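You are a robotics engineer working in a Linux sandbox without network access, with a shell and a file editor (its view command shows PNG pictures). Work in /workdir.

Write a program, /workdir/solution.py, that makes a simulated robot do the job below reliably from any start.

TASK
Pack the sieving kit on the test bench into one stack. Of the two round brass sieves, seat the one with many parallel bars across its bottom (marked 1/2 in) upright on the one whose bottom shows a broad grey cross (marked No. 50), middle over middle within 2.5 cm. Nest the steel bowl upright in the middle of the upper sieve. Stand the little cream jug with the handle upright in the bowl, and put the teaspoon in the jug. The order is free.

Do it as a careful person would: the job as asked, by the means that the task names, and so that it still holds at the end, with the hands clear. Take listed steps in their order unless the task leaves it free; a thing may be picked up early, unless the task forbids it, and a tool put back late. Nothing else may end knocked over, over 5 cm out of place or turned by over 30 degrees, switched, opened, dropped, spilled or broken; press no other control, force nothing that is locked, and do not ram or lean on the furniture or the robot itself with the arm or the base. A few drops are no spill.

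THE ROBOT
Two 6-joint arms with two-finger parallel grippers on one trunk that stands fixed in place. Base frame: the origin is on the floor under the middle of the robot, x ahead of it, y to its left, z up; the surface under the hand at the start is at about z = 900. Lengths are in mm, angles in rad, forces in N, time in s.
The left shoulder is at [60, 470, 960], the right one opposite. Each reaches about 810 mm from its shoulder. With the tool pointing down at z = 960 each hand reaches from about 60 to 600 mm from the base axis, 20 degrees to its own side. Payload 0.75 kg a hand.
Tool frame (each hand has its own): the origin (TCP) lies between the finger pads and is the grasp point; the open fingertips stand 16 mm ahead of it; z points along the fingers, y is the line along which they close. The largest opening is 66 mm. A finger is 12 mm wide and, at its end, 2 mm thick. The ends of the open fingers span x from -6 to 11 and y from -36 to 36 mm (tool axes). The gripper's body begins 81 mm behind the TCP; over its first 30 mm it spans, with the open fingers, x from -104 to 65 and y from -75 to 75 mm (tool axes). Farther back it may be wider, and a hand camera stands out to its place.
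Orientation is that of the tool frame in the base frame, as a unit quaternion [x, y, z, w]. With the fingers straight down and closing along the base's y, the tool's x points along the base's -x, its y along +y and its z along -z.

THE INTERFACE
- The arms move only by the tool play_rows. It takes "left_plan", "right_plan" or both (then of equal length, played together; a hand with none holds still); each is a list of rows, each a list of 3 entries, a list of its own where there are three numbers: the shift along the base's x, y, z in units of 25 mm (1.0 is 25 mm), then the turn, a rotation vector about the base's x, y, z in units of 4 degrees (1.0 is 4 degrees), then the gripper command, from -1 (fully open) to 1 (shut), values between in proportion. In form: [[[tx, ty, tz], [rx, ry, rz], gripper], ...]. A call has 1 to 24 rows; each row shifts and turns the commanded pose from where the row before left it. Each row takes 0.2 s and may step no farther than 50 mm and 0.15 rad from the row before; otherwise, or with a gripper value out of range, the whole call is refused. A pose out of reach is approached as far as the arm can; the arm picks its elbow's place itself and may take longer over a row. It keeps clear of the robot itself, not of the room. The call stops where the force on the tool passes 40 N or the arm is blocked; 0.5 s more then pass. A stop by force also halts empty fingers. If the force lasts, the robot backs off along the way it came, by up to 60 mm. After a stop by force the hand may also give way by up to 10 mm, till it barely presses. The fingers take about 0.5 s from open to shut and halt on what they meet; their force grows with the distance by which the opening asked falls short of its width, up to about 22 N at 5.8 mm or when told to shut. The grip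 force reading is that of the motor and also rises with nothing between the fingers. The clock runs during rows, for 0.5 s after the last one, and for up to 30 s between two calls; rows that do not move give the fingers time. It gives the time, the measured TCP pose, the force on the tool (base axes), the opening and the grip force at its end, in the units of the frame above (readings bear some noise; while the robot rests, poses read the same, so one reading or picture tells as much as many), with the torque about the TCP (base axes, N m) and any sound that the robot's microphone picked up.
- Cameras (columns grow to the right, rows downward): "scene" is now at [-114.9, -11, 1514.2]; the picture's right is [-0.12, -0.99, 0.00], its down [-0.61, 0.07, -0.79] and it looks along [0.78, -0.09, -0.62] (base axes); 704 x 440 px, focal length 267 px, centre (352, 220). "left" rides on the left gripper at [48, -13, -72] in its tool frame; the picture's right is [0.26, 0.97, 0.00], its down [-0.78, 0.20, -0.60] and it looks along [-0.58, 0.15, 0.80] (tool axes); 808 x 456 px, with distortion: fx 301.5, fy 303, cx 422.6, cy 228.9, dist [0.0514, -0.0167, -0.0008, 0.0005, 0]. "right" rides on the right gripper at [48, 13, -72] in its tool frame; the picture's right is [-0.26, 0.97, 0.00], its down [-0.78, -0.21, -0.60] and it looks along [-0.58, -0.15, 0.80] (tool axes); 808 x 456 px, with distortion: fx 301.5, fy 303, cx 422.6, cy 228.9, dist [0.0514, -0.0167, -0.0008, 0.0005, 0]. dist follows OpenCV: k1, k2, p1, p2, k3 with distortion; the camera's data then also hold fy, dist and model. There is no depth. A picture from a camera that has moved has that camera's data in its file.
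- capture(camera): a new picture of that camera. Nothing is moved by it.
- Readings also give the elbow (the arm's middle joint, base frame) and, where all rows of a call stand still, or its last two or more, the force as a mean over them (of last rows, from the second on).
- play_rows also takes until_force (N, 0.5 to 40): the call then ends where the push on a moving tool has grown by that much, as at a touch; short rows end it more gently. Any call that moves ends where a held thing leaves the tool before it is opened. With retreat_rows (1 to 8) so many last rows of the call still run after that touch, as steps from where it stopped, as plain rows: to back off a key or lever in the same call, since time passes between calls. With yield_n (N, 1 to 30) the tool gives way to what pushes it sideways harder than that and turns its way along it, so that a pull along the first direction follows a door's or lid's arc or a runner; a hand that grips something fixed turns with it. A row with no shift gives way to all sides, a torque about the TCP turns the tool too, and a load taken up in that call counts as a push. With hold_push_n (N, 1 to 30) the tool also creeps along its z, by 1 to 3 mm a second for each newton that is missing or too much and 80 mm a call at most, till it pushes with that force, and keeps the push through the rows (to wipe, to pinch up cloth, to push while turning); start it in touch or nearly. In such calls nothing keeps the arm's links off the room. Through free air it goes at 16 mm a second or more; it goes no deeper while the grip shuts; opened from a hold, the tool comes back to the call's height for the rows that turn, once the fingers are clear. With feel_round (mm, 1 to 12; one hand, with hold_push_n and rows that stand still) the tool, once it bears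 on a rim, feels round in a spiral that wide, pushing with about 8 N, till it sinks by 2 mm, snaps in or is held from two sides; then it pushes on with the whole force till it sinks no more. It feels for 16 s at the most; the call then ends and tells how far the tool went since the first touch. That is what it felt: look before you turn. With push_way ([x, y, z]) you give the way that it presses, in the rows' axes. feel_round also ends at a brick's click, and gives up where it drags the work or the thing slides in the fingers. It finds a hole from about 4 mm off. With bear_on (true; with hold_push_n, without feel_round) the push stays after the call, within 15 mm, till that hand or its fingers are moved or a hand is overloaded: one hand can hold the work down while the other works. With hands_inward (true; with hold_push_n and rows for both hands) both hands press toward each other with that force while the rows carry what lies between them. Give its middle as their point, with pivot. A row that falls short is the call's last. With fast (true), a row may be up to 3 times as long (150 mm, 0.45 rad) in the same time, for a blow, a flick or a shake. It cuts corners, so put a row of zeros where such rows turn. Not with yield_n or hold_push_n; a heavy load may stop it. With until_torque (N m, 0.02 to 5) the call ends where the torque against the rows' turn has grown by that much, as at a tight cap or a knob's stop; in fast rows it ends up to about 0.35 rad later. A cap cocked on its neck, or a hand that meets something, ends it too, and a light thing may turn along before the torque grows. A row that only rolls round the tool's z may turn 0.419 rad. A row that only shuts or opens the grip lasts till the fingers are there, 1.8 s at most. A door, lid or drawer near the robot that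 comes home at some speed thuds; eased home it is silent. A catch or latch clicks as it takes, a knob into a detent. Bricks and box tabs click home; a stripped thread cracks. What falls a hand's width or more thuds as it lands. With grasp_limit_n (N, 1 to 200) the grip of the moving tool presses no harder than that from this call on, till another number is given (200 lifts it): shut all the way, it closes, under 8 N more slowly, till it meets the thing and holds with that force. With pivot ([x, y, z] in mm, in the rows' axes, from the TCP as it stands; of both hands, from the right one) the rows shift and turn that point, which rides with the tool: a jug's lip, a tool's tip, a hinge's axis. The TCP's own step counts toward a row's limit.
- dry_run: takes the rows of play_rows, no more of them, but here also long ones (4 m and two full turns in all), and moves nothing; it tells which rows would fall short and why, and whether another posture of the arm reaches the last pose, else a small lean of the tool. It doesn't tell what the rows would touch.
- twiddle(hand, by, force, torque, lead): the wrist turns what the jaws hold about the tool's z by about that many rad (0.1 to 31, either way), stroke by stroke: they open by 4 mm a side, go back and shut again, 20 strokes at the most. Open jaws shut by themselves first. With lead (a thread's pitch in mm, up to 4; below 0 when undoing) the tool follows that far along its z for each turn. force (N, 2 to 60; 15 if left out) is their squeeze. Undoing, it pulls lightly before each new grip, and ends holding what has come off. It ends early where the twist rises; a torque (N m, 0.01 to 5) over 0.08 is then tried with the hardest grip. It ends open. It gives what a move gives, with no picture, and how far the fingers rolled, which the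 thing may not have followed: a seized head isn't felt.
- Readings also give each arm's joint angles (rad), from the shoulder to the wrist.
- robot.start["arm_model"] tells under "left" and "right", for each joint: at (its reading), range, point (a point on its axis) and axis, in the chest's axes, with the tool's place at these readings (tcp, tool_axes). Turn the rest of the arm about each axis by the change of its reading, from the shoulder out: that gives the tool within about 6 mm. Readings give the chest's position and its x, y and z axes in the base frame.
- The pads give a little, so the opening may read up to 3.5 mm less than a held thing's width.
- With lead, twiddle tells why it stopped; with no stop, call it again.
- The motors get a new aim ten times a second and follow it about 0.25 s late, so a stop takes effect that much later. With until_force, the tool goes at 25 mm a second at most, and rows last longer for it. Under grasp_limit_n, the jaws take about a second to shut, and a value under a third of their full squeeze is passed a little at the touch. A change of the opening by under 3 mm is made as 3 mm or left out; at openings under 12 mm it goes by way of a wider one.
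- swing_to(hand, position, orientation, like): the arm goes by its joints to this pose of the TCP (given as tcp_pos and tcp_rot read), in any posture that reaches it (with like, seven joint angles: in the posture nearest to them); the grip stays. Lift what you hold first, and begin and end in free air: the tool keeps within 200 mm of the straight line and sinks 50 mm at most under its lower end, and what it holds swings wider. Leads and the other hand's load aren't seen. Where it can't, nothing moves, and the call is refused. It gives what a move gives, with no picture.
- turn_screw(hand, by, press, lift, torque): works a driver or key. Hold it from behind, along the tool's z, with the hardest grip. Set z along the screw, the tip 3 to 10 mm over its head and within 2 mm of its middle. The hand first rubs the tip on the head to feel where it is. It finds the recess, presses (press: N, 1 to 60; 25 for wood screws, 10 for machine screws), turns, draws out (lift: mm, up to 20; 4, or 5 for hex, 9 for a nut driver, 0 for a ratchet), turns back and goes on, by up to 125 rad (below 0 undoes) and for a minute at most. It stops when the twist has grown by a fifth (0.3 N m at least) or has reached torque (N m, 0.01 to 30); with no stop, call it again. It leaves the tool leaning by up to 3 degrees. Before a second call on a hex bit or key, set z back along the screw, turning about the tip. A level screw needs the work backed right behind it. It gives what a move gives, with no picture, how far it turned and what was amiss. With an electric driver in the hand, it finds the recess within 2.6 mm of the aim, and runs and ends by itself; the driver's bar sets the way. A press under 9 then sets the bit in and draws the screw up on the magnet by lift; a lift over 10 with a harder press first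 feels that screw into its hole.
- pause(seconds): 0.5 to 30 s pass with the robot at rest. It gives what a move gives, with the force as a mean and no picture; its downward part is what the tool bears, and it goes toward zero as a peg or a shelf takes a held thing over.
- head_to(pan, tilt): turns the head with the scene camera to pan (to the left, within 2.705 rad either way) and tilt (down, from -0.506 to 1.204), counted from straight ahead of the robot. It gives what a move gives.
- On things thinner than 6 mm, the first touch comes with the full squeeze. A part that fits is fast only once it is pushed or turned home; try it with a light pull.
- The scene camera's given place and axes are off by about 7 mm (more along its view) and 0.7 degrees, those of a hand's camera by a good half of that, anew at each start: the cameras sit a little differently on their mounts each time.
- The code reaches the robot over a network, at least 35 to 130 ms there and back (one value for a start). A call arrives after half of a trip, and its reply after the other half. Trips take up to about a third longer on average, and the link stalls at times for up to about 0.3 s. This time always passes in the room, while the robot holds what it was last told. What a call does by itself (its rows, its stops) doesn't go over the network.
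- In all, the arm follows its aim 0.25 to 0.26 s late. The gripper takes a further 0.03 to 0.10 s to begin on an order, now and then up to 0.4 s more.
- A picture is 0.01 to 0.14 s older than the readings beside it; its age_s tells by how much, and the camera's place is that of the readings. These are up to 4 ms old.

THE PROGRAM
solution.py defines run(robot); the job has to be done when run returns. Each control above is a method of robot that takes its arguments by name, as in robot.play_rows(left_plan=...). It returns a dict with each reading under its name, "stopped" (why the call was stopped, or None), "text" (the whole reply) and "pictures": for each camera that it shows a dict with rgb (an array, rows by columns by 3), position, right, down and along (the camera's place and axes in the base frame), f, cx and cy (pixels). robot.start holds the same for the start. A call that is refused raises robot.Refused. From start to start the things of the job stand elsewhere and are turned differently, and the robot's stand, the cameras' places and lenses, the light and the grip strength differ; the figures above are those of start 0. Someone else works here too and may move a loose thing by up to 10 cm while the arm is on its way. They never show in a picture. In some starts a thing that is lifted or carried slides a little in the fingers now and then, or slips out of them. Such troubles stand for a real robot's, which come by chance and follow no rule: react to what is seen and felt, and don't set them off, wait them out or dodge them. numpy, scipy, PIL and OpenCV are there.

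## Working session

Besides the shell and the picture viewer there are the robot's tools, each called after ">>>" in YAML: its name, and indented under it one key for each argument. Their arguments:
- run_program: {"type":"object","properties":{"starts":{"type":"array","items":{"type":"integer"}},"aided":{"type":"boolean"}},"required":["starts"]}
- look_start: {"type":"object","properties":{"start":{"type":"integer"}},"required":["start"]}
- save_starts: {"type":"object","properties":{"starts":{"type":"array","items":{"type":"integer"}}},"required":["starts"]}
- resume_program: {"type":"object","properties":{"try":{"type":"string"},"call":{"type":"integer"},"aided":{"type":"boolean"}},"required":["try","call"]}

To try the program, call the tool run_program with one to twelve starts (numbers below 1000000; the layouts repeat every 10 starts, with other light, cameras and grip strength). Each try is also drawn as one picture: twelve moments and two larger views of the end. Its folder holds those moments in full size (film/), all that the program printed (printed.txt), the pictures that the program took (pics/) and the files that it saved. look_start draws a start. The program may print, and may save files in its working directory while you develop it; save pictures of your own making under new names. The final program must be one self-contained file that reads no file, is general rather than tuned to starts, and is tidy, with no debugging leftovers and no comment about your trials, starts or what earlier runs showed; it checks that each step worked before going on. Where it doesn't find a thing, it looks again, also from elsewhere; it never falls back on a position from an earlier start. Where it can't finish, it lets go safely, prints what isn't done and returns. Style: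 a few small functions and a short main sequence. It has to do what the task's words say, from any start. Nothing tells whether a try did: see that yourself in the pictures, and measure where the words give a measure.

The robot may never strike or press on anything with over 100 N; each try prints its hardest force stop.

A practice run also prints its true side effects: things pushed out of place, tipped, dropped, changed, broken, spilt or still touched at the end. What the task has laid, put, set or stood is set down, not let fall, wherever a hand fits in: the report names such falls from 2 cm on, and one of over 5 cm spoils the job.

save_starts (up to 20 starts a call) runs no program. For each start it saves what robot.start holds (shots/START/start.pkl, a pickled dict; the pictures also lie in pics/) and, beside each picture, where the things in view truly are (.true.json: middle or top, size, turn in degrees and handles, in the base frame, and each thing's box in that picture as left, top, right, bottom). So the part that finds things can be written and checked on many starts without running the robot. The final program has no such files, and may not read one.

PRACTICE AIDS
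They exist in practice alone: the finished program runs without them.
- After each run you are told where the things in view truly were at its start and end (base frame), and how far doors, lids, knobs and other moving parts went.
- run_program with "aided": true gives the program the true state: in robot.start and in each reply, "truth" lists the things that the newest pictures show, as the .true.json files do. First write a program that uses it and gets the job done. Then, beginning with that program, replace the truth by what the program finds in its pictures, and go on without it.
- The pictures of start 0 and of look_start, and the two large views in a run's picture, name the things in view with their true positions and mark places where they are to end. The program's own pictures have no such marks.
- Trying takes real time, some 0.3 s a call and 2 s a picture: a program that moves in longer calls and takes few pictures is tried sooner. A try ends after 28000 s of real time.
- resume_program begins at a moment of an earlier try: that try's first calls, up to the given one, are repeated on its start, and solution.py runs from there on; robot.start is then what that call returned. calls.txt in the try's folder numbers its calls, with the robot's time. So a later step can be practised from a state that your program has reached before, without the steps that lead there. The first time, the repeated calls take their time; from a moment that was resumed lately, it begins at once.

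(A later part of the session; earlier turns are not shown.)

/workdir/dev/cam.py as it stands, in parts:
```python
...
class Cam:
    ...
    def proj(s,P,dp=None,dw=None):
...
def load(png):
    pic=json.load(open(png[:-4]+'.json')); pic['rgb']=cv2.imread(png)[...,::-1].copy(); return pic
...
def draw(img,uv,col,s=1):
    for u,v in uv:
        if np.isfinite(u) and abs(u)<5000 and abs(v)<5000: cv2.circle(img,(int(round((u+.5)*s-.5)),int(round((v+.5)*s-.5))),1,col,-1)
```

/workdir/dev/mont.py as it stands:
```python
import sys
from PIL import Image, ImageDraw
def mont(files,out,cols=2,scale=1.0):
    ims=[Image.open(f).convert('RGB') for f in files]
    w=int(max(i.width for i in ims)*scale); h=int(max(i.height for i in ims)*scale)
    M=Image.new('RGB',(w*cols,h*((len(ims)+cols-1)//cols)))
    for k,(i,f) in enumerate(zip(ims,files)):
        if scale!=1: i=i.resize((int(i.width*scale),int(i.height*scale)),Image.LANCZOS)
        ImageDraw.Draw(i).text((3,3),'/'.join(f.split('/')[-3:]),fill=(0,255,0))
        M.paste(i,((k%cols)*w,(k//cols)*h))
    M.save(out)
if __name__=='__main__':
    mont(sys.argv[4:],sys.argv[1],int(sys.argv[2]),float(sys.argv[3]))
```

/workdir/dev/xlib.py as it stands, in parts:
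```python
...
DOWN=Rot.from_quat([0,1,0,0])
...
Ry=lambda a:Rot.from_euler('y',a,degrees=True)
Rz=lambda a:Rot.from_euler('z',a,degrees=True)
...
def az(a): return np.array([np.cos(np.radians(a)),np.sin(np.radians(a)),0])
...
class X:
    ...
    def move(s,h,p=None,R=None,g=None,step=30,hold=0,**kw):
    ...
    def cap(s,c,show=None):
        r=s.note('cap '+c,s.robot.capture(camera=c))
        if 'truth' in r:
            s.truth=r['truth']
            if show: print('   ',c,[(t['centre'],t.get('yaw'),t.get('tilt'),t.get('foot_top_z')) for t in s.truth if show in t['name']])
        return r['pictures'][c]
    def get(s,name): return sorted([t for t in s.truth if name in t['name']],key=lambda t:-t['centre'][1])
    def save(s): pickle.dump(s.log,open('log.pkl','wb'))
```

```bash
cd /workdir; cat > dev/efit.py <<'EOF'
import numpy as np, cv2, pickle, glob, os, json
from cam import *
def field(rgb,sig,eps):
    im=np.sqrt(rgb.astype(np.float32)/255)
    im=cv2.GaussianBlur(im,(0,0),0.7)
    gx=cv2.Sobel(im,cv2.CV_32F,1,0)/8; gy=cv2.Sobel(im,cv2.CV_32F,0,1)/8
    J=np.dstack([(gx*gx-gy*gy).sum(2),(2*gx*gy).sum(2),(gx*gx+gy*gy).sum(2)])
    E=J[...,:2]/(J[...,2:]+eps**2)
    return cv2.GaussianBlur(E,(0,0),sig)
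def samp(F,uv):
    uv=np.nan_to_num(uv).astype(np.float32); sh=uv.shape[:-1]
    return cv2.remap(F,uv.reshape(-1,sh[-1],2),None,cv2.INTER_LINEAR,borderValue=0).reshape(sh+(-1,))
def escore(F,uv):
    t=uv[...,1:,:]-uv[...,:-1,:]; m=(uv[...,1:,:]+uv[...,:-1,:])/2
    E=samp(F,m); n2=(t*t).sum(-1)+1e-9
    return -(E[...,0]*(t[...,0]**2-t[...,1]**2)+E[...,1]*2*t[...,0]*t[...,1])/n2
def cem(score,x0,sd,n=400,it=12,rng=np.random.default_rng(0)):
    x=np.array(x0,float); C=np.diag(np.array(sd,float)**2)
    best=x
    for i in range(it):
        X=rng.multivariate_normal(x,C,n); X[0]=best
        s=score(X,i/(it-1)); o=np.argsort(-s)[:n//10]
        best=X[o[0]]; E=X[o]
        C=0.3*C+0.7*np.cov(E.T)+1e-12*np.eye(len(x)); x=E.mean(0)
    return best,s[o[0]]
def ring(c,r,n=72):
    a=np.linspace(0,2*np.pi,n+1); return np.array(c,float)+r*np.c_[np.cos(a),np.sin(a),0*a]
def tries(run):
    log=pickle.load(open(run+'/log.pkl','rb'))
    pics=sorted(f for f in glob.glob(run+'/pics/*.png') if not os.path.basename(f).startswith('000'))
    caps=[l for l in log if l[0].startswith('cap')]
    assert len(caps)==len(pics)
    return [(f,c[0][4:],c[2],c[1].get('truth')) for f,c in zip(pics,caps)]
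EOF
cat > /tmp/o.py <<'EOF'
import sys; sys.path.insert(0,'/workdir/dev')
from efit import *
from mont import mont
np.set_printoptions(precision=1,suppress=True,linewidth=200)
res=[]
for s in sys.argv[1:]:
    run=f'/workdir/runs/005_start{s}'
    T=json.load(open(f'/workdir/shots/{s}/pics/000_scene.true.json'))['things']
    rings=[]
    for t in T:
        c=np.array(t['centre'])
        if t['name']=='test sieve':
            rings+=[(ring([c[0],c[1],952],99),0),(ring([c[0],c[1],904],98),1),(ring([c[0],c[1],900],100),-1)]
        if 'bowl' in t['name']: rings+=[(ring([c[0],c[1],961],77),0)]
        if 'jug' in t['name']: rings+=[(ring(np.r_[c[:2]-13*np.array([np.cos(np.radians(t['yaw'])),np.sin(np.radians(t['yaw']))]),975],25),0)]
    out=[]
    for f,h,r,_ in tries(run):
        if h=='scene': continue
        c=Cam(load(f)); tcp=np.array(r[h+'_tcp_pos']); Rt=Rot.from_quat(r[h+'_tcp_rot'])
        Fs=[field(c.rgb,sg,0.02) for sg in (6,3,1.2)]
        P=np.array([p for p,k in rings]); W=[]
        for p,k in rings:
            m=(p[1:]+p[:-1])/2; n=m-m.mean(0); facing=((c.p-m)*n).sum(1)>0
            W.append(np.ones(len(m)) if k==0 else 0.6*(facing if k<0 else ~facing))
        W=np.array(W)*((((P[:,1:]-c.p)@c.R)[...,2]/np.linalg.norm(P[:,1:]-c.p,axis=-1))>0.5)
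        def pr(X):
            Rm=Rot.from_rotvec(np.radians(X[:,3:])).as_matrix()
            Q=np.einsum('nji,nklj->nkli',Rm,P[None]-tcp-X[:,None,None,:3])+tcp
            return c.proj(Q)
        def score(X,u):
            F=Fs[min(2,int(u*3))]
            return (escore(F,pr(X))*W).sum((1,2))-0.3*((X[:,:3]/8)**2).sum(1)-0.3*((X[:,3:]/4)**2).sum(1)
        b=max((cem(score,np.zeros(6),[6,6,6,3,3,3],n=500,it=24) for _ in range(2)),key=lambda v:v[1])
        x=b[0]
        print(s,os.path.basename(f),tcp,np.degrees(r[h+'_joint angles'])[[0,1,3,4,5,6]].round(),'dp',x[:3],'dw',x[3:],'tool',Rt.inv().apply(x[:3]),Rt.inv().apply(x[3:]),round(b[1]))
        res.append((s,h,r,x,b[1]))
        im=c.rgb.copy(); uv=pr(x[None])[0]
        draw(im,uv[:,1:][W>0],(0,255,0)); o=f'/tmp/o_{s}_'+os.path.basename(f); cv2.imwrite(o,im[...,::-1]); out.append(o)
    mont(out,f'/tmp/a{s}.png',4,0.5)
pickle.dump(res,open('/tmp/res.pkl','wb'))
EOF
time python3 /tmp/o.py 0 5 7
```

```text
0 007_left.png [ 346.5  259.7 1103.6] [36. -0. 82.  1. 98. 36.] dp [5.7 3.9 1. ] dw [-1.5  2.8 -0.5] tool [-5.7  3.9 -1.1] [1.5 2.8 0.5] 88
0 009_left.png [ 367.3  257.7 1039.3] [34.  2. 91.  1. 85. 34.] dp [5.1 2.6 0.1] dw [-1.5  2.3  0.1] tool [-5.1  2.6 -0.1] [ 1.6  2.3 -0.1] 83
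0 012_left.png [ 381.3  195.9 1082.5] [41. 13. 69. -1. 98. 86.] dp [ 5.9 10.   1.2] dw [-1.3  3.1 -0.1] tool [-11.3   2.9  -1.1] [-1.3  3.2  0.1] 80
0 014_left.png [ 387.9  318.7 1076.8] [ 24.   1.  85.   1.  95. -21.] dp [ 2.7 -2.9 -0.6] dw [-1.8  2.1 -0.3] tool [-3.9 -0.1  0.6] [2.8 0.3 0.3] 122
0 017_left.png [ 318.6  331.6 1099. ] [ 27. -24. 109.   2.  77.  -4.] dp [ 6.1  7.1 -3.5] dw [ 1.2 -0.6 -8.6] tool [-0.5  9.3  3.7] [1.5 0.3 8.6] 97
0 019_left.png [ 411.3  277.  1102.2] [ 28.  21.  54.   1. 120.  -1.] dp [3.4 0.2 0.8] dw [-1.5  2.3 -0.4] tool [-2.6  1.9 -1.6] [2.3 1.3 1. ] 98
0 021_left.png [ 386.4   90.1 1082.3] [ 49.  36.  32.   1. 113.  -0.] dp [5.4 2.3 3.1] dw [-0.6  2.6 -0.8] tool [-1.7  5.5 -3.2] [2.4 1.3 0.8] 126
0 024_left.png [ 355.2  125.7 1092.2] [49.  6. 78.  1. 78. -2.] dp [ 4.  -0.7  3.7] dw [-0.4  2.6  0.4] tool [-4.1  2.6 -2.6] [ 2.   1.3 -1.1] 116
0 026_left.png [ 350.2   22.5 1052. ] [ 57.  46.  19.  -1. 114.  54.] dp [9.4 8.  2. ] dw [-0.   3.2 -1.1] tool [-9.1  8.4 -1.9] [0.2 3.2 1.1] 90
0 030_right.png [ 340.4  -32.5 1070.9] [ 57.  46.  15.   0. 119.  57.] dp [-0.7  6.8 -2.3] dw [-0.3 -1.5  0.8] tool [0.7 6.8 2.3] [ 0.3 -1.5 -0.8] 117
0 033_right.png [ 377.4 -101.5 1074.1] [ 49.  31.  41.   1. 109.  -1.] dp [-4.7  6.1 -2. ] dw [-0.4 -1.8  0.7] tool [-1.7  7.5  2. ] [ 1.7 -0.9 -0.7] 145
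0 035_right.png [ 344.3 -143.4 1099.3] [48.  2. 81.  1. 78. -2.] dp [-4.4  4.5 -3.1] dw [-0.4 -2.2  0.9] tool [0.4 6.2 3.2] [ 1.5 -1.1 -1.5] 150
0 037_right.png [ 345.3 -143.6 1050.6] [ 48.  -8. 110.   3.  41.  -5.] dp [-1.5  4.7 -2.2] dw [-0.2 -1.4  1.1] tool [-0.7  4.1  3.5] [ 0.3 -0.8 -1.6] 129
0 040_right.png [ 438.2 -111.8 1069.5] [ 43.  46.  16.   2. 118. -45.] dp [-4.7  3.2  2.7] dw [-0.5 -1.1  0.5] tool [-3.2  4.9 -2.5] [ 1.1  0.5 -0.5] 144
0 042_right.png [ 316.9  -74.  1075.3] [ 63.  13.  73. -14.  81.  44.] dp [-1.3  5.2 -1.4] dw [-0.1 -1.4  1.3] tool [-0.   5.4  1.4] [ 0.  -1.3 -1.4] 163
0 045_right.png [ 352.7 -301.8 1081.7] [30. -4. 91.  0. 93.  1.] dp [1.9 1.2 6.5] dw [-0.6  0.6  3.6] tool [-2.3  0.1 -6.5] [ 0.2  0.9 -3.6] 68
0 047_right.png [ 308.3 -327.1 1068.2] [ 30. -33. 124.   1.  59.   0.] dp [1.4 2.9 0.8] dw [-0.4 -0.8  1.3] tool [-2.6  1.9  0.7] [ 0.  -0.5 -1.5] 95
0 049_right.png [ 346.7 -206.  1089.2] [44.  6. 77. -2. 97. 74.] dp [ 1.1  5.3 -2.5] dw [-0.6 -2.1  1. ] tool [1.9 5.1 2.4] [-0.6 -2.1 -1. ] 120
0 052_right.png [ 338.4 -248.5 1159.1] [ 39.   4.  66.  -1. 111.  40.] dp [-1.2  7.6 -1. ] dw [-0.7 -1.5  0.7] tool [1.4 7.6 0.8] [ 0.7 -1.6 -0.6] 116
5 006_left.png [ 324.1  201.4 1100.4] [46.  4. 77. -0. 99. 45.] dp [2.4 1.  6.2] dw [ 0.3  1.5 -1.5] tool [-2.3  1.  -6.2] [-0.3  1.4  1.6] 88
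5 008_left.png [ 345.4  200.  1033.1] [44.  6. 87. -0. 86. 44.] dp [1.1 1.7 7. ] dw [ 0.2  1.5 -1.9] tool [-1.2  1.7 -7. ] [-0.2  1.5  1.9] 77
5 011_left.png [ 362.8  136.5 1077.3] [ 48.  20.  60.  -1. 101.  93.] dp [ 4.5 -1.5  5.3] dw [ 0.7  1.1 -0.9] tool [-2.2 -4.2 -5.4] [-1.3  0.3  0.9] 95
5 013_left.png [ 365.5  261.3 1069.2] [ 34.   3.  85.   0.  94. -11.] dp [-2.2 -1.1  6.3] dw [ 0.8  0.8 -1. ] tool [ 0.9 -2.4 -6.3] [-0.   1.1  1. ] 92
5 016_left.png [ 298.3  273.  1095.5] [ 42. -21. 107.  -4.  76.  12.] dp [-1.9 -1.5  5.9] dw [ 1.1  1.2 -0.2] tool [-1.1 -2.2 -5.9] [-0.2  1.6  0.3] 97
5 018_left.png [ 391.4  219.1 1099. ] [ 36.  24.  50.   2. 121.   7.] dp [ 0.5 -0.1  7. ] dw [ 0.   1.  -1.2] tool [ 1.3  0.1 -6.9] [0.1 0.9 1.3] 93
5 020_left.png [ 358.9   57.7 1077.6] [ 54.  39.  28.   0. 114.   4.] dp [-1.  -0.2  7.2] dw [ 0.9  0.5 -0.8] tool [ 0.5 -0.8 -7.2] [-0.2  1.   0.8] 120
5 023_left.png [ 329.3   90.6 1083.6] [55.  9. 76. -2. 77.  6.] dp [-2.8  2.6  4.7] dw [ 1.1  0.1 -1.1] tool [ 2.1 -0.5 -5.6] [-0.3  0.9  1.3] 125
5 025_left.png [ 322.4   -0.1 1051.2] [ 62.  49.  14.  -3. 116.  52.] dp [-0.1  0.8  7.5] dw [ 0.4  0.2 -1.3] tool [-0.3  0.7 -7.5] [-0.3  0.3  1.3] 111
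5 029_right.png [ 323.   -22.2 1058.9] [ 60.  41.  27.  -0. 112.  59.] dp [ 4.5 -5.8  3.1] dw [-0.5  0.1  1.4] tool [-4.5 -5.8 -3.1] [ 0.5  0.1 -1.4] 104
5 032_right.png [ 360.2  -91.8 1065.1] [ 51.  29.  47.   0. 106.   1.] dp [ 3.2 -1.1  1.4] dw [-1.  -0.4  0.8] tool [-1.2 -3.2 -1.5] [ 1.   0.5 -0.7] 124
5 034_right.png [ 328.5 -132.4 1091.7] [51.  2. 84.  0. 76.  1.] dp [ 3.4 -1.5  2.9] dw [-1.3 -0.2  0.7] tool [-1.9 -3.5 -2.5] [ 0.7  0.9 -1. ] 136
5 036_right.png [ 327.5 -134.2 1042.7] [ 52.  -9. 112.  -1.  39.   1.] dp [ 2.1 -1.6  3. ] dw [-1.4 -0.2  0.5] tool [-1.9 -2.6 -2.3] [ 0.5  1.  -1.1] 114
5 039_right.png [ 423.4 -100.2 1057.5] [ 45.  41.  27.   1. 112. -44.] dp [3.6 0.2 2.7] dw [-1.1  0.3  1.3] tool [-0.2 -3.6 -2.8] [-0.3  1.1 -1.2] 139
5 041_right.png [ 302.7  -60.4 1066.5] [ 65.  14.  72. -14.  81.  45.] dp [ 6.  -7.2  3.7] dw [-0.4  0.   1.5] tool [-4.1 -8.9 -2.3] [-0.1  0.1 -1.5] 146
5 044_right.png [ 339.8 -286.5 1075.5] [33. -4. 92.  0. 93.  3.] dp [ 3.4 -2.9  0.5] dw [-1.  -0.   1.1] tool [-1.5 -4.2 -0.5] [ 0.9  0.5 -1.1] 112
5 046_right.png [ 294.5 -313.9 1059.2] [ 35. -34. 125.  -2.  59.   5.] dp [ 4.5 -3.2  1. ] dw [-1.5  0.3  1.2] tool [-2.4 -5.1  0.2] [ 0.4  1.  -1.6] 111
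5 048_right.png [ 333.2 -190.1 1080.4] [46.  6. 78. -1. 95. 76.] dp [ 2.8 -5.8  0.2] dw [-0.9 -0.3  1.1] tool [-5.3 -3.7 -0.1] [ 0.6 -0.7 -1.1] 100
5 051_right.png [ 326.3 -234.4 1148.6] [ 42.   3.  69.  -0. 109.  42.] dp [ 4.4 -6.1  2.5] dw [-0.6  0.6  1.4] tool [-4.4 -6.2 -2.5] [ 0.7  0.6 -1.4] 119
7 006_left.png [ 351.5  269.5 1098.7] [35. -0. 83. -0. 98. 34.] dp [ 1.5  1.8 -3.1] dw [-3.7  1.3  2.6] tool [-1.5  1.8  3.1] [ 3.7  1.4 -2.6] 99
7 008_left.png [ 372.9  266.8 1032.8] [33.  3. 92. -0. 85. 33.] dp [ 2.6  2.6 -2.6] dw [-4.   1.3  3. ] tool [-2.6  2.6  2.6] [ 4.   1.3 -3. ] 76
7 011_left.png [ 389.3  204.2 1076.8] [39. 13. 69. -1. 98. 84.] dp [-1.5  7.3 -2.3] dw [-3.4  1.7  2.8] tool [-4.1  6.2  2.4] [ 1.2  3.6 -2.8] 92
7 013_left.png [ 392.5  328.1 1072. ] [ 23.   1.  86.   0.  94. -22.] dp [ 0.4 -7.7 -2.9] dw [-3.2  0.1  3.4] tool [-5.8 -5.2  2.8] [ 2.4 -2.2 -3.3] 109
7 016_left.png [ 326.1  340.5 1096.7] [ 25. -24. 109.   2.  76.  -6.] dp [ -2.  -10.2   0.1] dw [ 1.4 -2.  -3.9] tool [-3.2 -9.8  1.1] [-0.8 -1.   4.4] 87
7 018_left.png [ 419.7  286.8 1097.3] [ 27.  21.  55.  -1. 119.  -3.] dp [ 2.1  0.3 -4.3] dw [-3.3  0.7  2.4] tool [-2.7  1.4  3.7] [ 3.7 -1.  -1.5] 104
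7 020_left.png [ 419.7  119.3 1075.6] [ 44.  36.  33.   0. 112.  -5.] dp [ 2.7 -1.6 -0.1] dw [-2.8  2.4  2. ] tool [-3.   1.   0.1] [ 3.6 -0.6 -2. ] 116
7 023_left.png [ 388.8  151.2 1087.2] [43.  7. 77.  2. 77. -7.] dp [ 1.6 -3.5  2.3] dw [-3.6  2.3  2.6] tool [-4.2 -1.  -1. ] [ 3.1 -1.3 -3.8] 115
7 025_left.png [ 384.9   46.5 1046.8] [ 53.  48.  17.  -1. 115.  50.] dp [4.  2.9 7. ] dw [-4.4  0.3  1.4] tool [-4.   3.1 -6.9] [ 4.3  0.1 -1.5] 90
7 029_right.png [ 361.4  -50.  1076.2] [ 54.  46.  15.   0. 120.  54.] dp [0.2 1.3 1. ] dw [-1.8 -3.6  4.8] tool [-0.2  1.3 -1. ] [ 1.8 -3.6 -4.9] 99
7 032_right.png [ 399.  -122.1 1082.3] [ 45.  32.  39.   1. 111.  -4.] dp [3.5 5.  1.3] dw [-2.3 -3.4  5.4] tool [-6.   0.5 -1.5] [ 4.2 -0.3 -5.3] 152
7 034_right.png [ 366.7 -162.1 1108.5] [44.  3. 79.  3. 80. -7.] dp [5.7 2.1 2.2] dw [-3.6 -4.8  6.1] tool [-5.7 -3.  -0.4] [ 3.7 -0.1 -7.7] 151
7 036_right.png [ 364. -163. 1060.] [ 43.  -9. 108.   8.  42. -12.] dp [0.6 4.1 3.5] dw [-4.8 -6.1  6.2] tool [-4.9  2.2 -0.5] [ 2.1 -0.1 -9.6] 127
7 039_right.png [ 455.8 -132.8 1075. ] [ 40.  46.  15.   2. 119. -47.] dp [3.3 7.2 4.7] dw [-2.9 -2.7  4.8] tool [-7.5 -3.  -4.5] [ 2.6  2.9 -4.9] 159
7 041_right.png [ 334.6  -93.8 1084.3] [ 60.  10.  74. -14.  80.  42.] dp [-9.6  8.4  9.5] dw [ 1.7 -1.4 -1.8] tool [  2.7  10.9 -11.3] [-0.4 -1.8  2.1] 62
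7 044_right.png [ 371.2 -319.5 1092.3] [26. -3. 88.  0. 94. -2.] dp [ 4.2 -2.6  1.2] dw [-3.7 -3.4  6.7] tool [-2.5 -4.3 -1.2] [ 4.8 -1.2 -6.8] 122
7 046_right.png [ 325.6 -346.7 1075.9] [ 22. -32. 122.   5.  59.  -7.] dp [ 5.6 -1.1  5.3] dw [-6.7 -2.9  6.1] tool [-6.6 -3.5 -2.3] [ 3.1  0.7 -8.9] 106
7 048_right.png [ 367.9 -224.6 1096.7] [40.  7. 74. -2. 99. 71.] dp [5.6 1.8 6.6] dw [-4.3 -1.3  6.6] tool [-4.1  4.4 -6.5] [ 2.7 -3.4 -6.7] 76
7 051_right.png [ 358.5 -268.1 1167.3] [ 35.   5.  63.  -2. 112.  36.] dp [9.  1.3 6.9] dw [-3.6 -1.1  5.6] tool [-9.1  1.5 -6.8] [ 3.5 -1.4 -5.6] 95
real	2m6.893s
user	2m4.367s
sys	0m6.553s
```

View /tmp/a5.png

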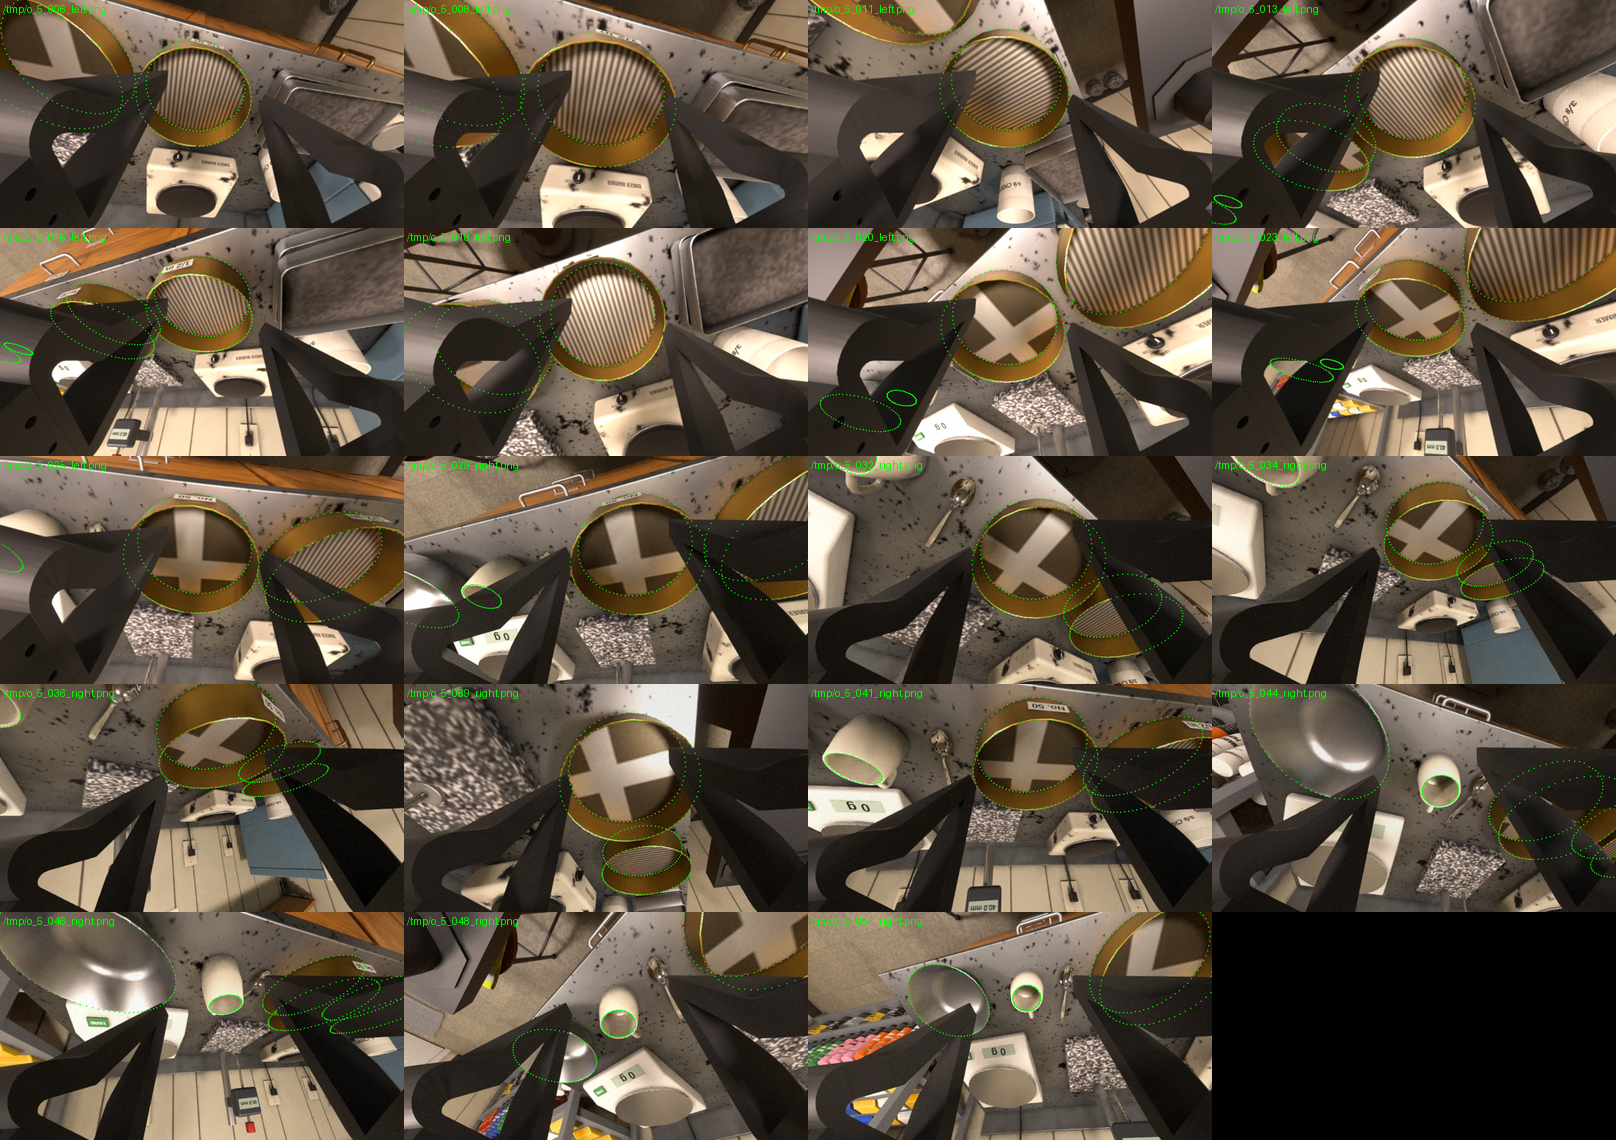

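```bash
cd /workdir; cat > /tmp/j.py <<'EOF'
import pickle, numpy as np
from scipy.spatial.transform import Rotation as Rot
np.set_printoptions(precision=1,suppress=True,linewidth=200)
res=pickle.load(open('/tmp/res.pkl','rb'))
def fk(m,q):
    R=Rot.identity(); t=np.zeros(3); P=[];A=[]
    for i in [0,1,3,4,5,6]:
        a=R.apply(m['axis'][i]); p=R.apply(m['point'][i])+t
        P.append(p);A.append(a)
        d=Rot.from_rotvec(a/np.linalg.norm(a)*(q[i]-m['at'][i]))
        R=d*R; t=d.apply(t-p)+p
    return np.array(P),np.array(A),R.apply(m['tcp'])+t
for s in '057':
    M=pickle.load(open(f'/workdir/shots/{s}/start.pkl','rb'))['arm_model']
    for h in('left','right'):
        rows=[r for r in res if r[0]==s and r[1]==h]
        for mode in ('joint','joint+tool','joint+tool+base'):
            Js=[];Y=[]
            for _,_,r,x,sc in rows:
                P,A,tcp=fk(M[h],r[h+'_joint angles']); Rt=Rot.from_quat(r[h+'_tcp_rot']).as_matrix()
                J=np.vstack([np.cross(A,tcp-P).T*np.pi/180,A.T])
                if 'tool' in mode: J=np.hstack([J,np.vstack([Rt,np.zeros((3,3))])/3])
                if 'base' in mode: J=np.hstack([J,np.vstack([np.eye(3),np.zeros((3,3))])/3])
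                W=np.diag([1,1,1,3,3,3]); Js.append(W@J);Y.append(W@x)
            Js=np.array(Js);Y=np.array(Y); w=np.ones(len(Y))
            for it in range(10):
                Jf=(Js*w[:,None,None]).reshape(-1,Js.shape[2]);Yf=(Y*w[:,None]).ravel()
                th=np.linalg.solve(Jf.T@Jf+0.2*np.eye(Jf.shape[1]),Jf.T@Yf)
                e=Y-Js@th; w=1/(1+(np.linalg.norm(e,axis=1)/5)**2)
            print(s,h,mode,th,'res mm',np.linalg.norm(e[:,:3],axis=1),'deg',np.linalg.norm(e[:,3:],axis=1)/3)
EOF
python3 /tmp/j.py
```

```text
0 left joint [-1.8  1.1 -1.7  2.5  1.5 -1.7] res mm [ 3.9  2.3  7.5  5.2 10.8  4.   5.6  4.9  5.4] deg [0.7 0.2 0.8 0.3 9.2 0.6 0.4 0.7 0.9]
0 left joint+tool [-1.8  0.6 -1.1  2.6  1.5 -1.6 -9.3 -1.2 -0.9] res mm [ 3.1  2.1  4.6  3.8 11.7  2.6  3.4  3.1  3.2] deg [0.5 0.2 0.6 0.3 9.3 0.5 0.2 0.6 0.7]
0 left joint+tool+base [-1.7  0.5 -0.8  2.6  1.5 -1.6 -9.2 -1.  -0.6  2.9 -1.   0.7] res mm [ 3.1  2.   4.7  3.5 11.5  2.4  3.   3.2  2.9] deg [0.5 0.2 0.6 0.3 9.3 0.5 0.2 0.6 0.7]
0 right joint [ 1.1  0.1  0.3 -1.3 -1.1  0. ] res mm [2.4 3.1 3.8 1.9 7.2 1.6 8.9 1.5 1.1 4.2] deg [0.4 0.4 0.7 0.3 0.3 0.1 3.2 0.6 0.7 0.3]
0 right joint+tool [ 1.   0.1  0.3 -1.3 -1.  -0.1  1.   3.2  1. ] res mm [2.1 2.6 3.3 2.1 6.1 1.6 8.9 1.7 0.7 3.8] deg [0.4 0.4 0.7 0.3 0.3 0.1 3.2 0.7 0.7 0.3]
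0 right joint+tool+base [ 1.   0.   0.3 -1.3 -1.  -0.1  1.   3.1  1.   0.   0.5 -0.4] res mm [2.1 2.6 3.3 2.1 6.1 1.6 8.9 1.8 0.7 3.8] deg [0.4 0.4 0.7 0.3 0.3 0.1 3.2 0.7 0.7 0.3]
5 left joint [-0.1  0.5 -1.9  0.2  2.1 -1.2] res mm [3.4 2.5 6.4 2.  2.2 3.1 4.4 3.2 5.4] deg [0.9 1.1 0.5 0.6 1.1 0.1 0.6 0.5 0.4]
5 left joint+tool [-0.2  0.3 -1.3  0.2  1.8 -1.3 -3.5 -4.2 -4.1] res mm [2.5 2.1 5.4 1.1 1.6 2.2 3.1 2.9 3.4] deg [0.9 1.2 0.5 0.5 1.1 0.1 0.6 0.4 0.4]
5 left joint+tool+base [-0.1  0.1 -0.9  0.2  1.7 -1.2 -3.  -3.9 -3.7  2.7 -2.7  2.5] res mm [2.5 2.2 5.2 1.  1.5 1.8 2.2 3.1 2.3] deg [0.9 1.2 0.5 0.5 1.1 0.1 0.5 0.4 0.4]
5 right joint [-0.4  0.3 -0.8 -0.5  1.  -1.5] res mm [2.7 3.  2.1 2.5 5.6 4.9 2.3 2.7 3.  3.2] deg [0.6 0.6 0.5 0.8 0.6 1.1 0.3 0.6 0.3 0.7]
5 right joint+tool [-0.2  0.1 -0.4 -0.6  0.9 -1.4 -6.9 -2.7 -0.7] res mm [1.9 1.7 1.4 1.7 3.  4.1 1.4 2.3 1.6 2.3] deg [0.6 0.6 0.5 0.7 0.6 1.1 0.3 0.6 0.3 0.6]
5 right joint+tool+base [-0.1 -0.  -0.2 -0.6  0.8 -1.3 -6.7 -3.  -0.4  3.   0.2  1. ] res mm [1.7 1.7 1.6 1.9 2.5 4.  1.3 1.9 1.7 2.2] deg [0.6 0.6 0.5 0.7 0.5 1.  0.3 0.5 0.3 0.6]
7 left joint [-1.6 -0.3  0.7  3.7 -1.3  1.6] res mm [5.4 5.9 9.5 4.8 6.2 2.3 1.8 3.7 8.7] deg [0.3 0.7 0.1 0.8 9.2 0.2 0.7 0.2 2.5]
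7 left joint+tool [-1.6 -0.7  1.2  3.6 -1.4  1.6 -5.7  1.5  1.2] res mm [3.5 4.2 6.4 4.7 6.9 1.9 2.1 3.8 7.6] deg [0.3 0.7 0.1 0.8 9.1 0.2 0.6 0.2 2.5]
7 left joint+tool+base [-1.6 -0.7  1.2  3.7 -1.4  1.6 -6.   1.5  1.1 -0.1  1.3 -0.5] res mm [3.3 4.1 6.2 4.8 7.  1.7 2.  3.9 7.6] deg [0.3 0.7 0.1 0.8 9.1 0.2 0.6 0.2 2.5]
7 right joint [ 1.7  0.6 -1.2 -4.4  0.  -5.2] res mm [ 1.8  2.9  1.3  1.4  6.9 14.1  3.   1.6  3.7  6. ] deg [0.2 0.1 0.1 0.3 0.7 9.9 0.9 0.9 2.2 1.8]
7 right joint+tool [ 1.7  0.5 -1.  -4.4 -0.1 -5.1 -2.8 -0.7 -1.6] res mm [ 1.6  2.1  1.2  1.1  6.  14.3  3.2  1.6  4.1  5.7] deg [ 0.2  0.1  0.1  0.3  0.6 10.   0.9  0.8  2.2  1.7]
7 right joint+tool+base [ 1.7  0.4 -0.9 -4.4 -0.1 -5.1 -2.5 -1.1 -1.5  0.9  1.4  1.2] res mm [ 1.9  1.9  1.1  1.2  5.5 14.4  3.2  1.6  3.9  5.6] deg [ 0.2  0.1  0.1  0.3  0.6 10.   1.   0.8  2.1  1.7]
```

```bash
cd /workdir; cat > solution.py <<'EOF'
import sys; sys.path.insert(0,'/workdir/dev')
from xlib import *
def run(robot):
    x=X(robot)
    robot.head_to(pan=-0.1,tilt=0.8)
    x.move('left',[250,470,1160],DOWN); x.move('right',[250,-470,1160],DOWN)
    x.cap('scene')
    j=np.array(x.get('jug')[0]['centre']); bw=np.array(x.get('bowl')[0]['centre']); sp=np.array(x.get('spoon')[0]['centre'])
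    def look(h,c,yaw,tilt,back,z,roll=0):
        R=Rz(yaw)*Ry(-tilt)*Rz(roll)*DOWN
        p=c-back*az(yaw+roll); p[2]=z
        x.move(h,p,R,step=40,hold=1); x.cap(h)
    look('right',bw,0,0,70,1060)
    look('right',bw,0,25,150,1030)
    look('right',bw,0,40,150,985)
    look('right',j,15,40,100,1000)
    look('right',j,15,45,80,975)
    look('right',j,15,45,80,955)
    look('right',j,15,20,80,1010)
    look('right',j,15,0,50,1030)
    look('right',sp,0,0,40,1010)
    look('right',sp,0,0,30,960)
    look('right',sp,0,30,80,960)
    look('right',sp,0,30,80,1030)
    x.save()
EOF
python3 - <<'EOF'
from PIL import Image
M=Image.new('RGB',(320*5,170*4))
for s in range(20):
    M.paste(Image.open(f'/workdir/shots/{s}/pics/000_right.png').crop((270,110,590,280)),((s%5)*320,(s//5)*170))
M.save('/tmp/b.png')
EOF
```

```text
(no output)
```

>>> run_program:
  starts: [5]
  aided: true

```text
start 5: the program ran to its end; ended at 22 s after 28 calls; force stops 0; side effects: none; picture: runs/006_start5/film.png
truly, at the start (base frame, mm): test sieve middle [427.0, 200.0, 926.0], turned -90.0 degrees; test sieve middle [423.0, -19.0, 926.0], turned -89.0 degrees; weighing bowl middle [388.0, -403.0, 930.0], turned 41.0 degrees; creamer jug middle [412.0, -250.0, 937.0], turned 0.0 degrees; teaspoon middle [445.0, -174.0, 907.0], turned 171.0 degrees; pan of damp stone middle [410.0, 440.0, 952.0], turned -87.0 degrees; pan of damp stone middle [410.0, 440.0, 917.0], turned -90.0 degrees; tin of asphalt binder middle [410.0, 610.0, 927.0], turned 0.0 degrees; sample cup middle [560.0, 440.0, 955.0], turned 0.0 degrees; sample oven power switch middle [506.0, 665.0, 957.0], turned to -12.0 degrees (shut -12.0, open 12.0); asphalt core middle [410.0, 720.0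, 931.0], turned 0.0 degrees; sample oven door middle [495.0, 773.0, 1137.0], turned to 0.0 degrees (shut 0.0, open 110.0); gauge plunger middle [655.0, -100.0, 1093.0], slid to -0.0 (shut 0.0, open 75.0); bench balance tare key middle [549.0, -455.0, 938.0], slid to -0.0 (shut 0.0, open 3.0)
truly, at the end (base frame, mm): test sieve middle [427.0, 200.0, 926.0], turned -90.0 degrees; test sieve middle [423.0, -19.0, 926.0], turned -89.0 degrees; weighing bowl middle [388.0, -403.0, 930.0], turned 41.0 degrees; creamer jug middle [411.0, -257.0, 937.0], turned 3.0 degrees; teaspoon middle [445.0, -174.0, 907.0], turned 171.0 degrees; pan of damp stone middle [410.0, 440.0, 952.0], turned -87.0 degrees; pan of damp stone middle [410.0, 440.0, 917.0], turned -90.0 degrees; gauge plunger middle [655.0, -100.0, 1093.0], slid to -0.0 (shut 0.0, open 75.0); tin of asphalt binder middle [410.0, 610.0, 927.0], turned 0.0 degrees; core height gauge middle [680.0, -100.0, 1040.0], turned -90.0 degrees; bags drawer middle [490.0, -200.0, 696.0], slid to 0.0 (shut 0.0, open 368.0); asphalt core middle [410.0, 720.0, 931.0], turned 0.0 degrees; sample cup middle [560.0, 440.0, 955.0], turned 0.0 degrees; sample oven power switch middle [506.0, 665.0, 957.0], turned to -12.0 degrees (shut -12.0, open 12.0); bench balance middle [660.0, -390.0, 929.0], turned -90.0 degrees; sample oven door middle [495.0, 773.0, 1137.0], turned to 0.0 degrees (shut 0.0, open 110.0)
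truly, parts that move: sample oven power switch turns from -12 (shut) to 12 (open) degrees: -12 at the start, -12 to -12 on the way, -12 at the end; sample oven door turns from 0 (shut) to 110 (open) degrees: 0 at the start, 0 to 0 on the way, 0 at the end; gauge plunger slides from 0 (shut) to 75 (open) mm: -0 at the start, -0 to -0 on the way, -0 at the end; bench balance tare key slides from 0 (shut) to 3 (open) mm: -0 at the start, -0 to -0 on the way, -0 at the end; bags drawer slides from 0 (shut) to 368 (open) mm: 0 at the start, 0 to 0 on the way, 0 at the end
left cmd [ 250.  470. 1160.] err [ 4.2 -0.4  0.7] [0.1 0.1 0.2] F [9.4, 1.8, 8.9] T [0.05, -0.43, -0.01] gap 66.0 0.0 None 2.2 []
right cmd [ 250. -470. 1160.] err [1.3 1.3 1.5] [0.5 0.2 0.3] F [9.3, 0.8, 8.5] T [0.04, -0.36, -0.02] gap 66.0 0.1 None 4.5 []
right cmd [ 318. -403. 1060.] err [-2.1 -1.2  6.3] [ 0.5 -0.3  0.1] F [1.2, -1.1, 7.7] T [-0.06, 0.4, 0.04] gap 66.0 0.1 None 6.2 []
right cmd [ 238. -403. 1030.] err [-0.5  0.4  2.5] [0.2 0.  0.2] F [8.6, 3.3, 6.9] T [-0.04, 0.3, -0.04] gap 66.0 0.0 None 7.8 []
right cmd [ 238. -403.  985.] err [-2.  -1.2  2. ] [0.2 0.1 0.2] F [5.4, 6.4, 6.7] T [-0.22, 0.28, -0.21] gap 66.0 0.0 None 9.2 []
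right cmd [ 315. -276. 1000.] err [-4.  -5.4 -0.8] [0.1 0.  0.2] F [-9.0, -7.5, -3.7] T [-0.32, 0.09, -0.21] gap 66.0 0.0 None 10.9 []
right cmd [ 335. -271.  975.] err [-1.6 -1.3  5.1] [ 0.8 -0.5  0.1] F [-1.4, 2.9, 8.1] T [-0.26, 0.16, -0.26] gap 66.0 0.0 None 11.9 []
right cmd [ 335. -271.  955.] err [-0.6 -1.5  5.4] [ 0.8 -0.5 -0.2] F [-0.5, 2.0, 6.7] T [-0.2, 0.11, -0.38] gap 66.0 0.1 None 13.0 []
right cmd [ 335. -271. 1010.] err [-3.5 -1.5  1.1] [0.3 0.1 0.3] F [-9.3, -7.0, -6.5] T [0.21, -0.31, 0.08] gap 66.0 0.1 None 14.7 []
right cmd [ 364. -263. 1030.] err [-3.1 -2.2  0.4] [ 0.4 -0.3  0.3] F [-13.5, -7.5, -7.5] T [0.1, -0.37, -0.02] gap 66.0 0.1 None 16.1 []
right cmd [ 405. -174. 1010.] err [-0.8 -4.1 -0.6] [ 0.1 -0.1  0.1] F [-14.3, -12.8, -7.1] T [-0.01, -0.17, 0.03] gap 66.0 0.1 None 17.5 []
right cmd [ 415. -174.  960.] err [-0.7 -0.2  3.9] [ 0.3 -0.5  0. ] F [1.5, 3.0, 6.5] T [-0.23, 0.32, -0.01] gap 66.0 0.1 None 18.8 []
right cmd [ 365. -174.  960.] err [-0.1 -1.3 -8.9] [-1.2  1.  -0.1] F [10.3, 14.1, 0.2] T [-0.25, 0.22, -0.2] gap 66.0 0.1 None 20.7 []
right cmd [ 365. -174. 1030.] err [ -1.   -1.8 -14.5] [-1.4  0.9  0.3] F [0.2, 0.1, -8.7] T [0.23, -0.27, 0.16] gap 66.0 0.0 None 21.9 []
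```

View /tmp/b.png

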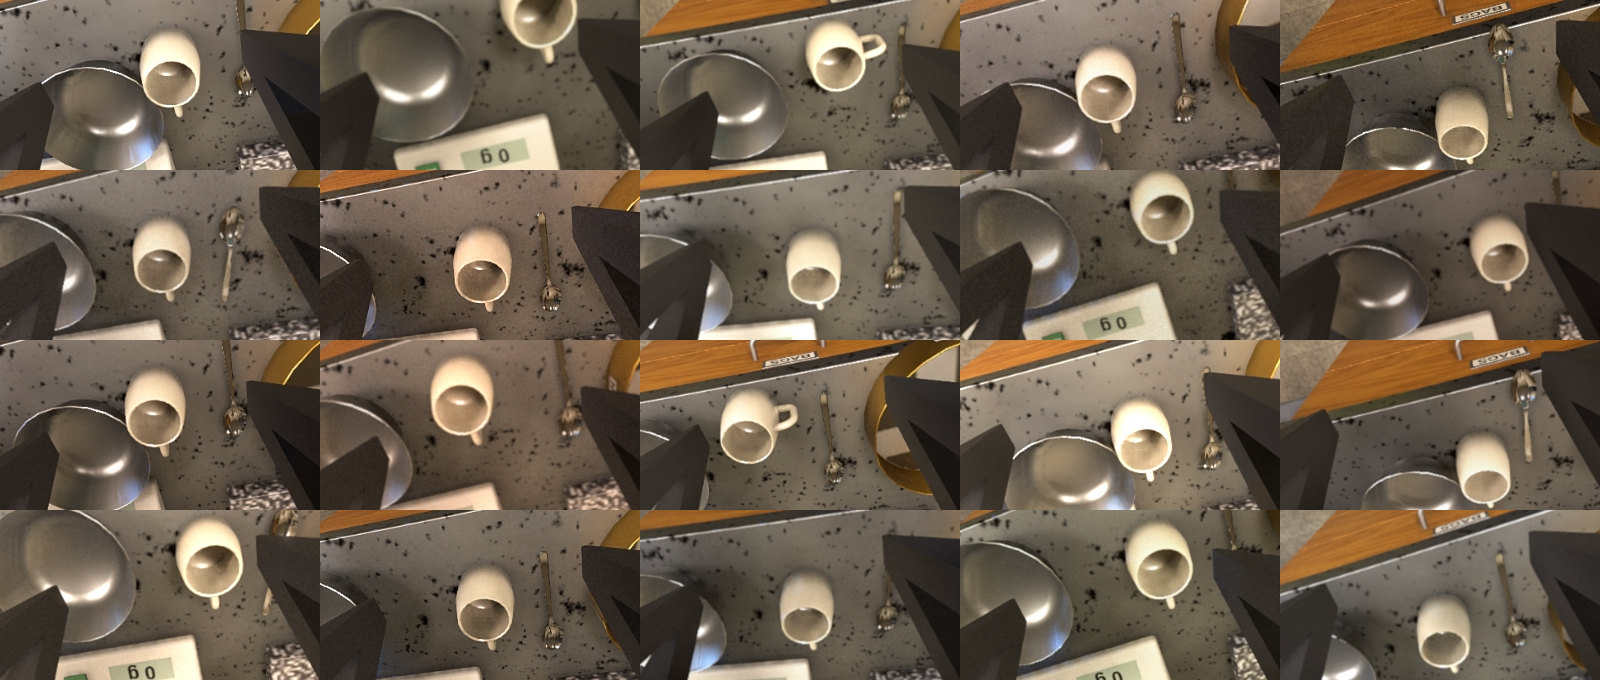

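```bash
cd /workdir; P=runs/006_start5/pics; python3 dev/mont.py /tmp/a.png 2 1 $(ls $P/*_right.png | sed -n 2,7p);  python3 dev/mont.py /tmp/b.png 2 1 $(ls $P/*_right.png | sed -n 8,13p)
```

```text
(no output)
```

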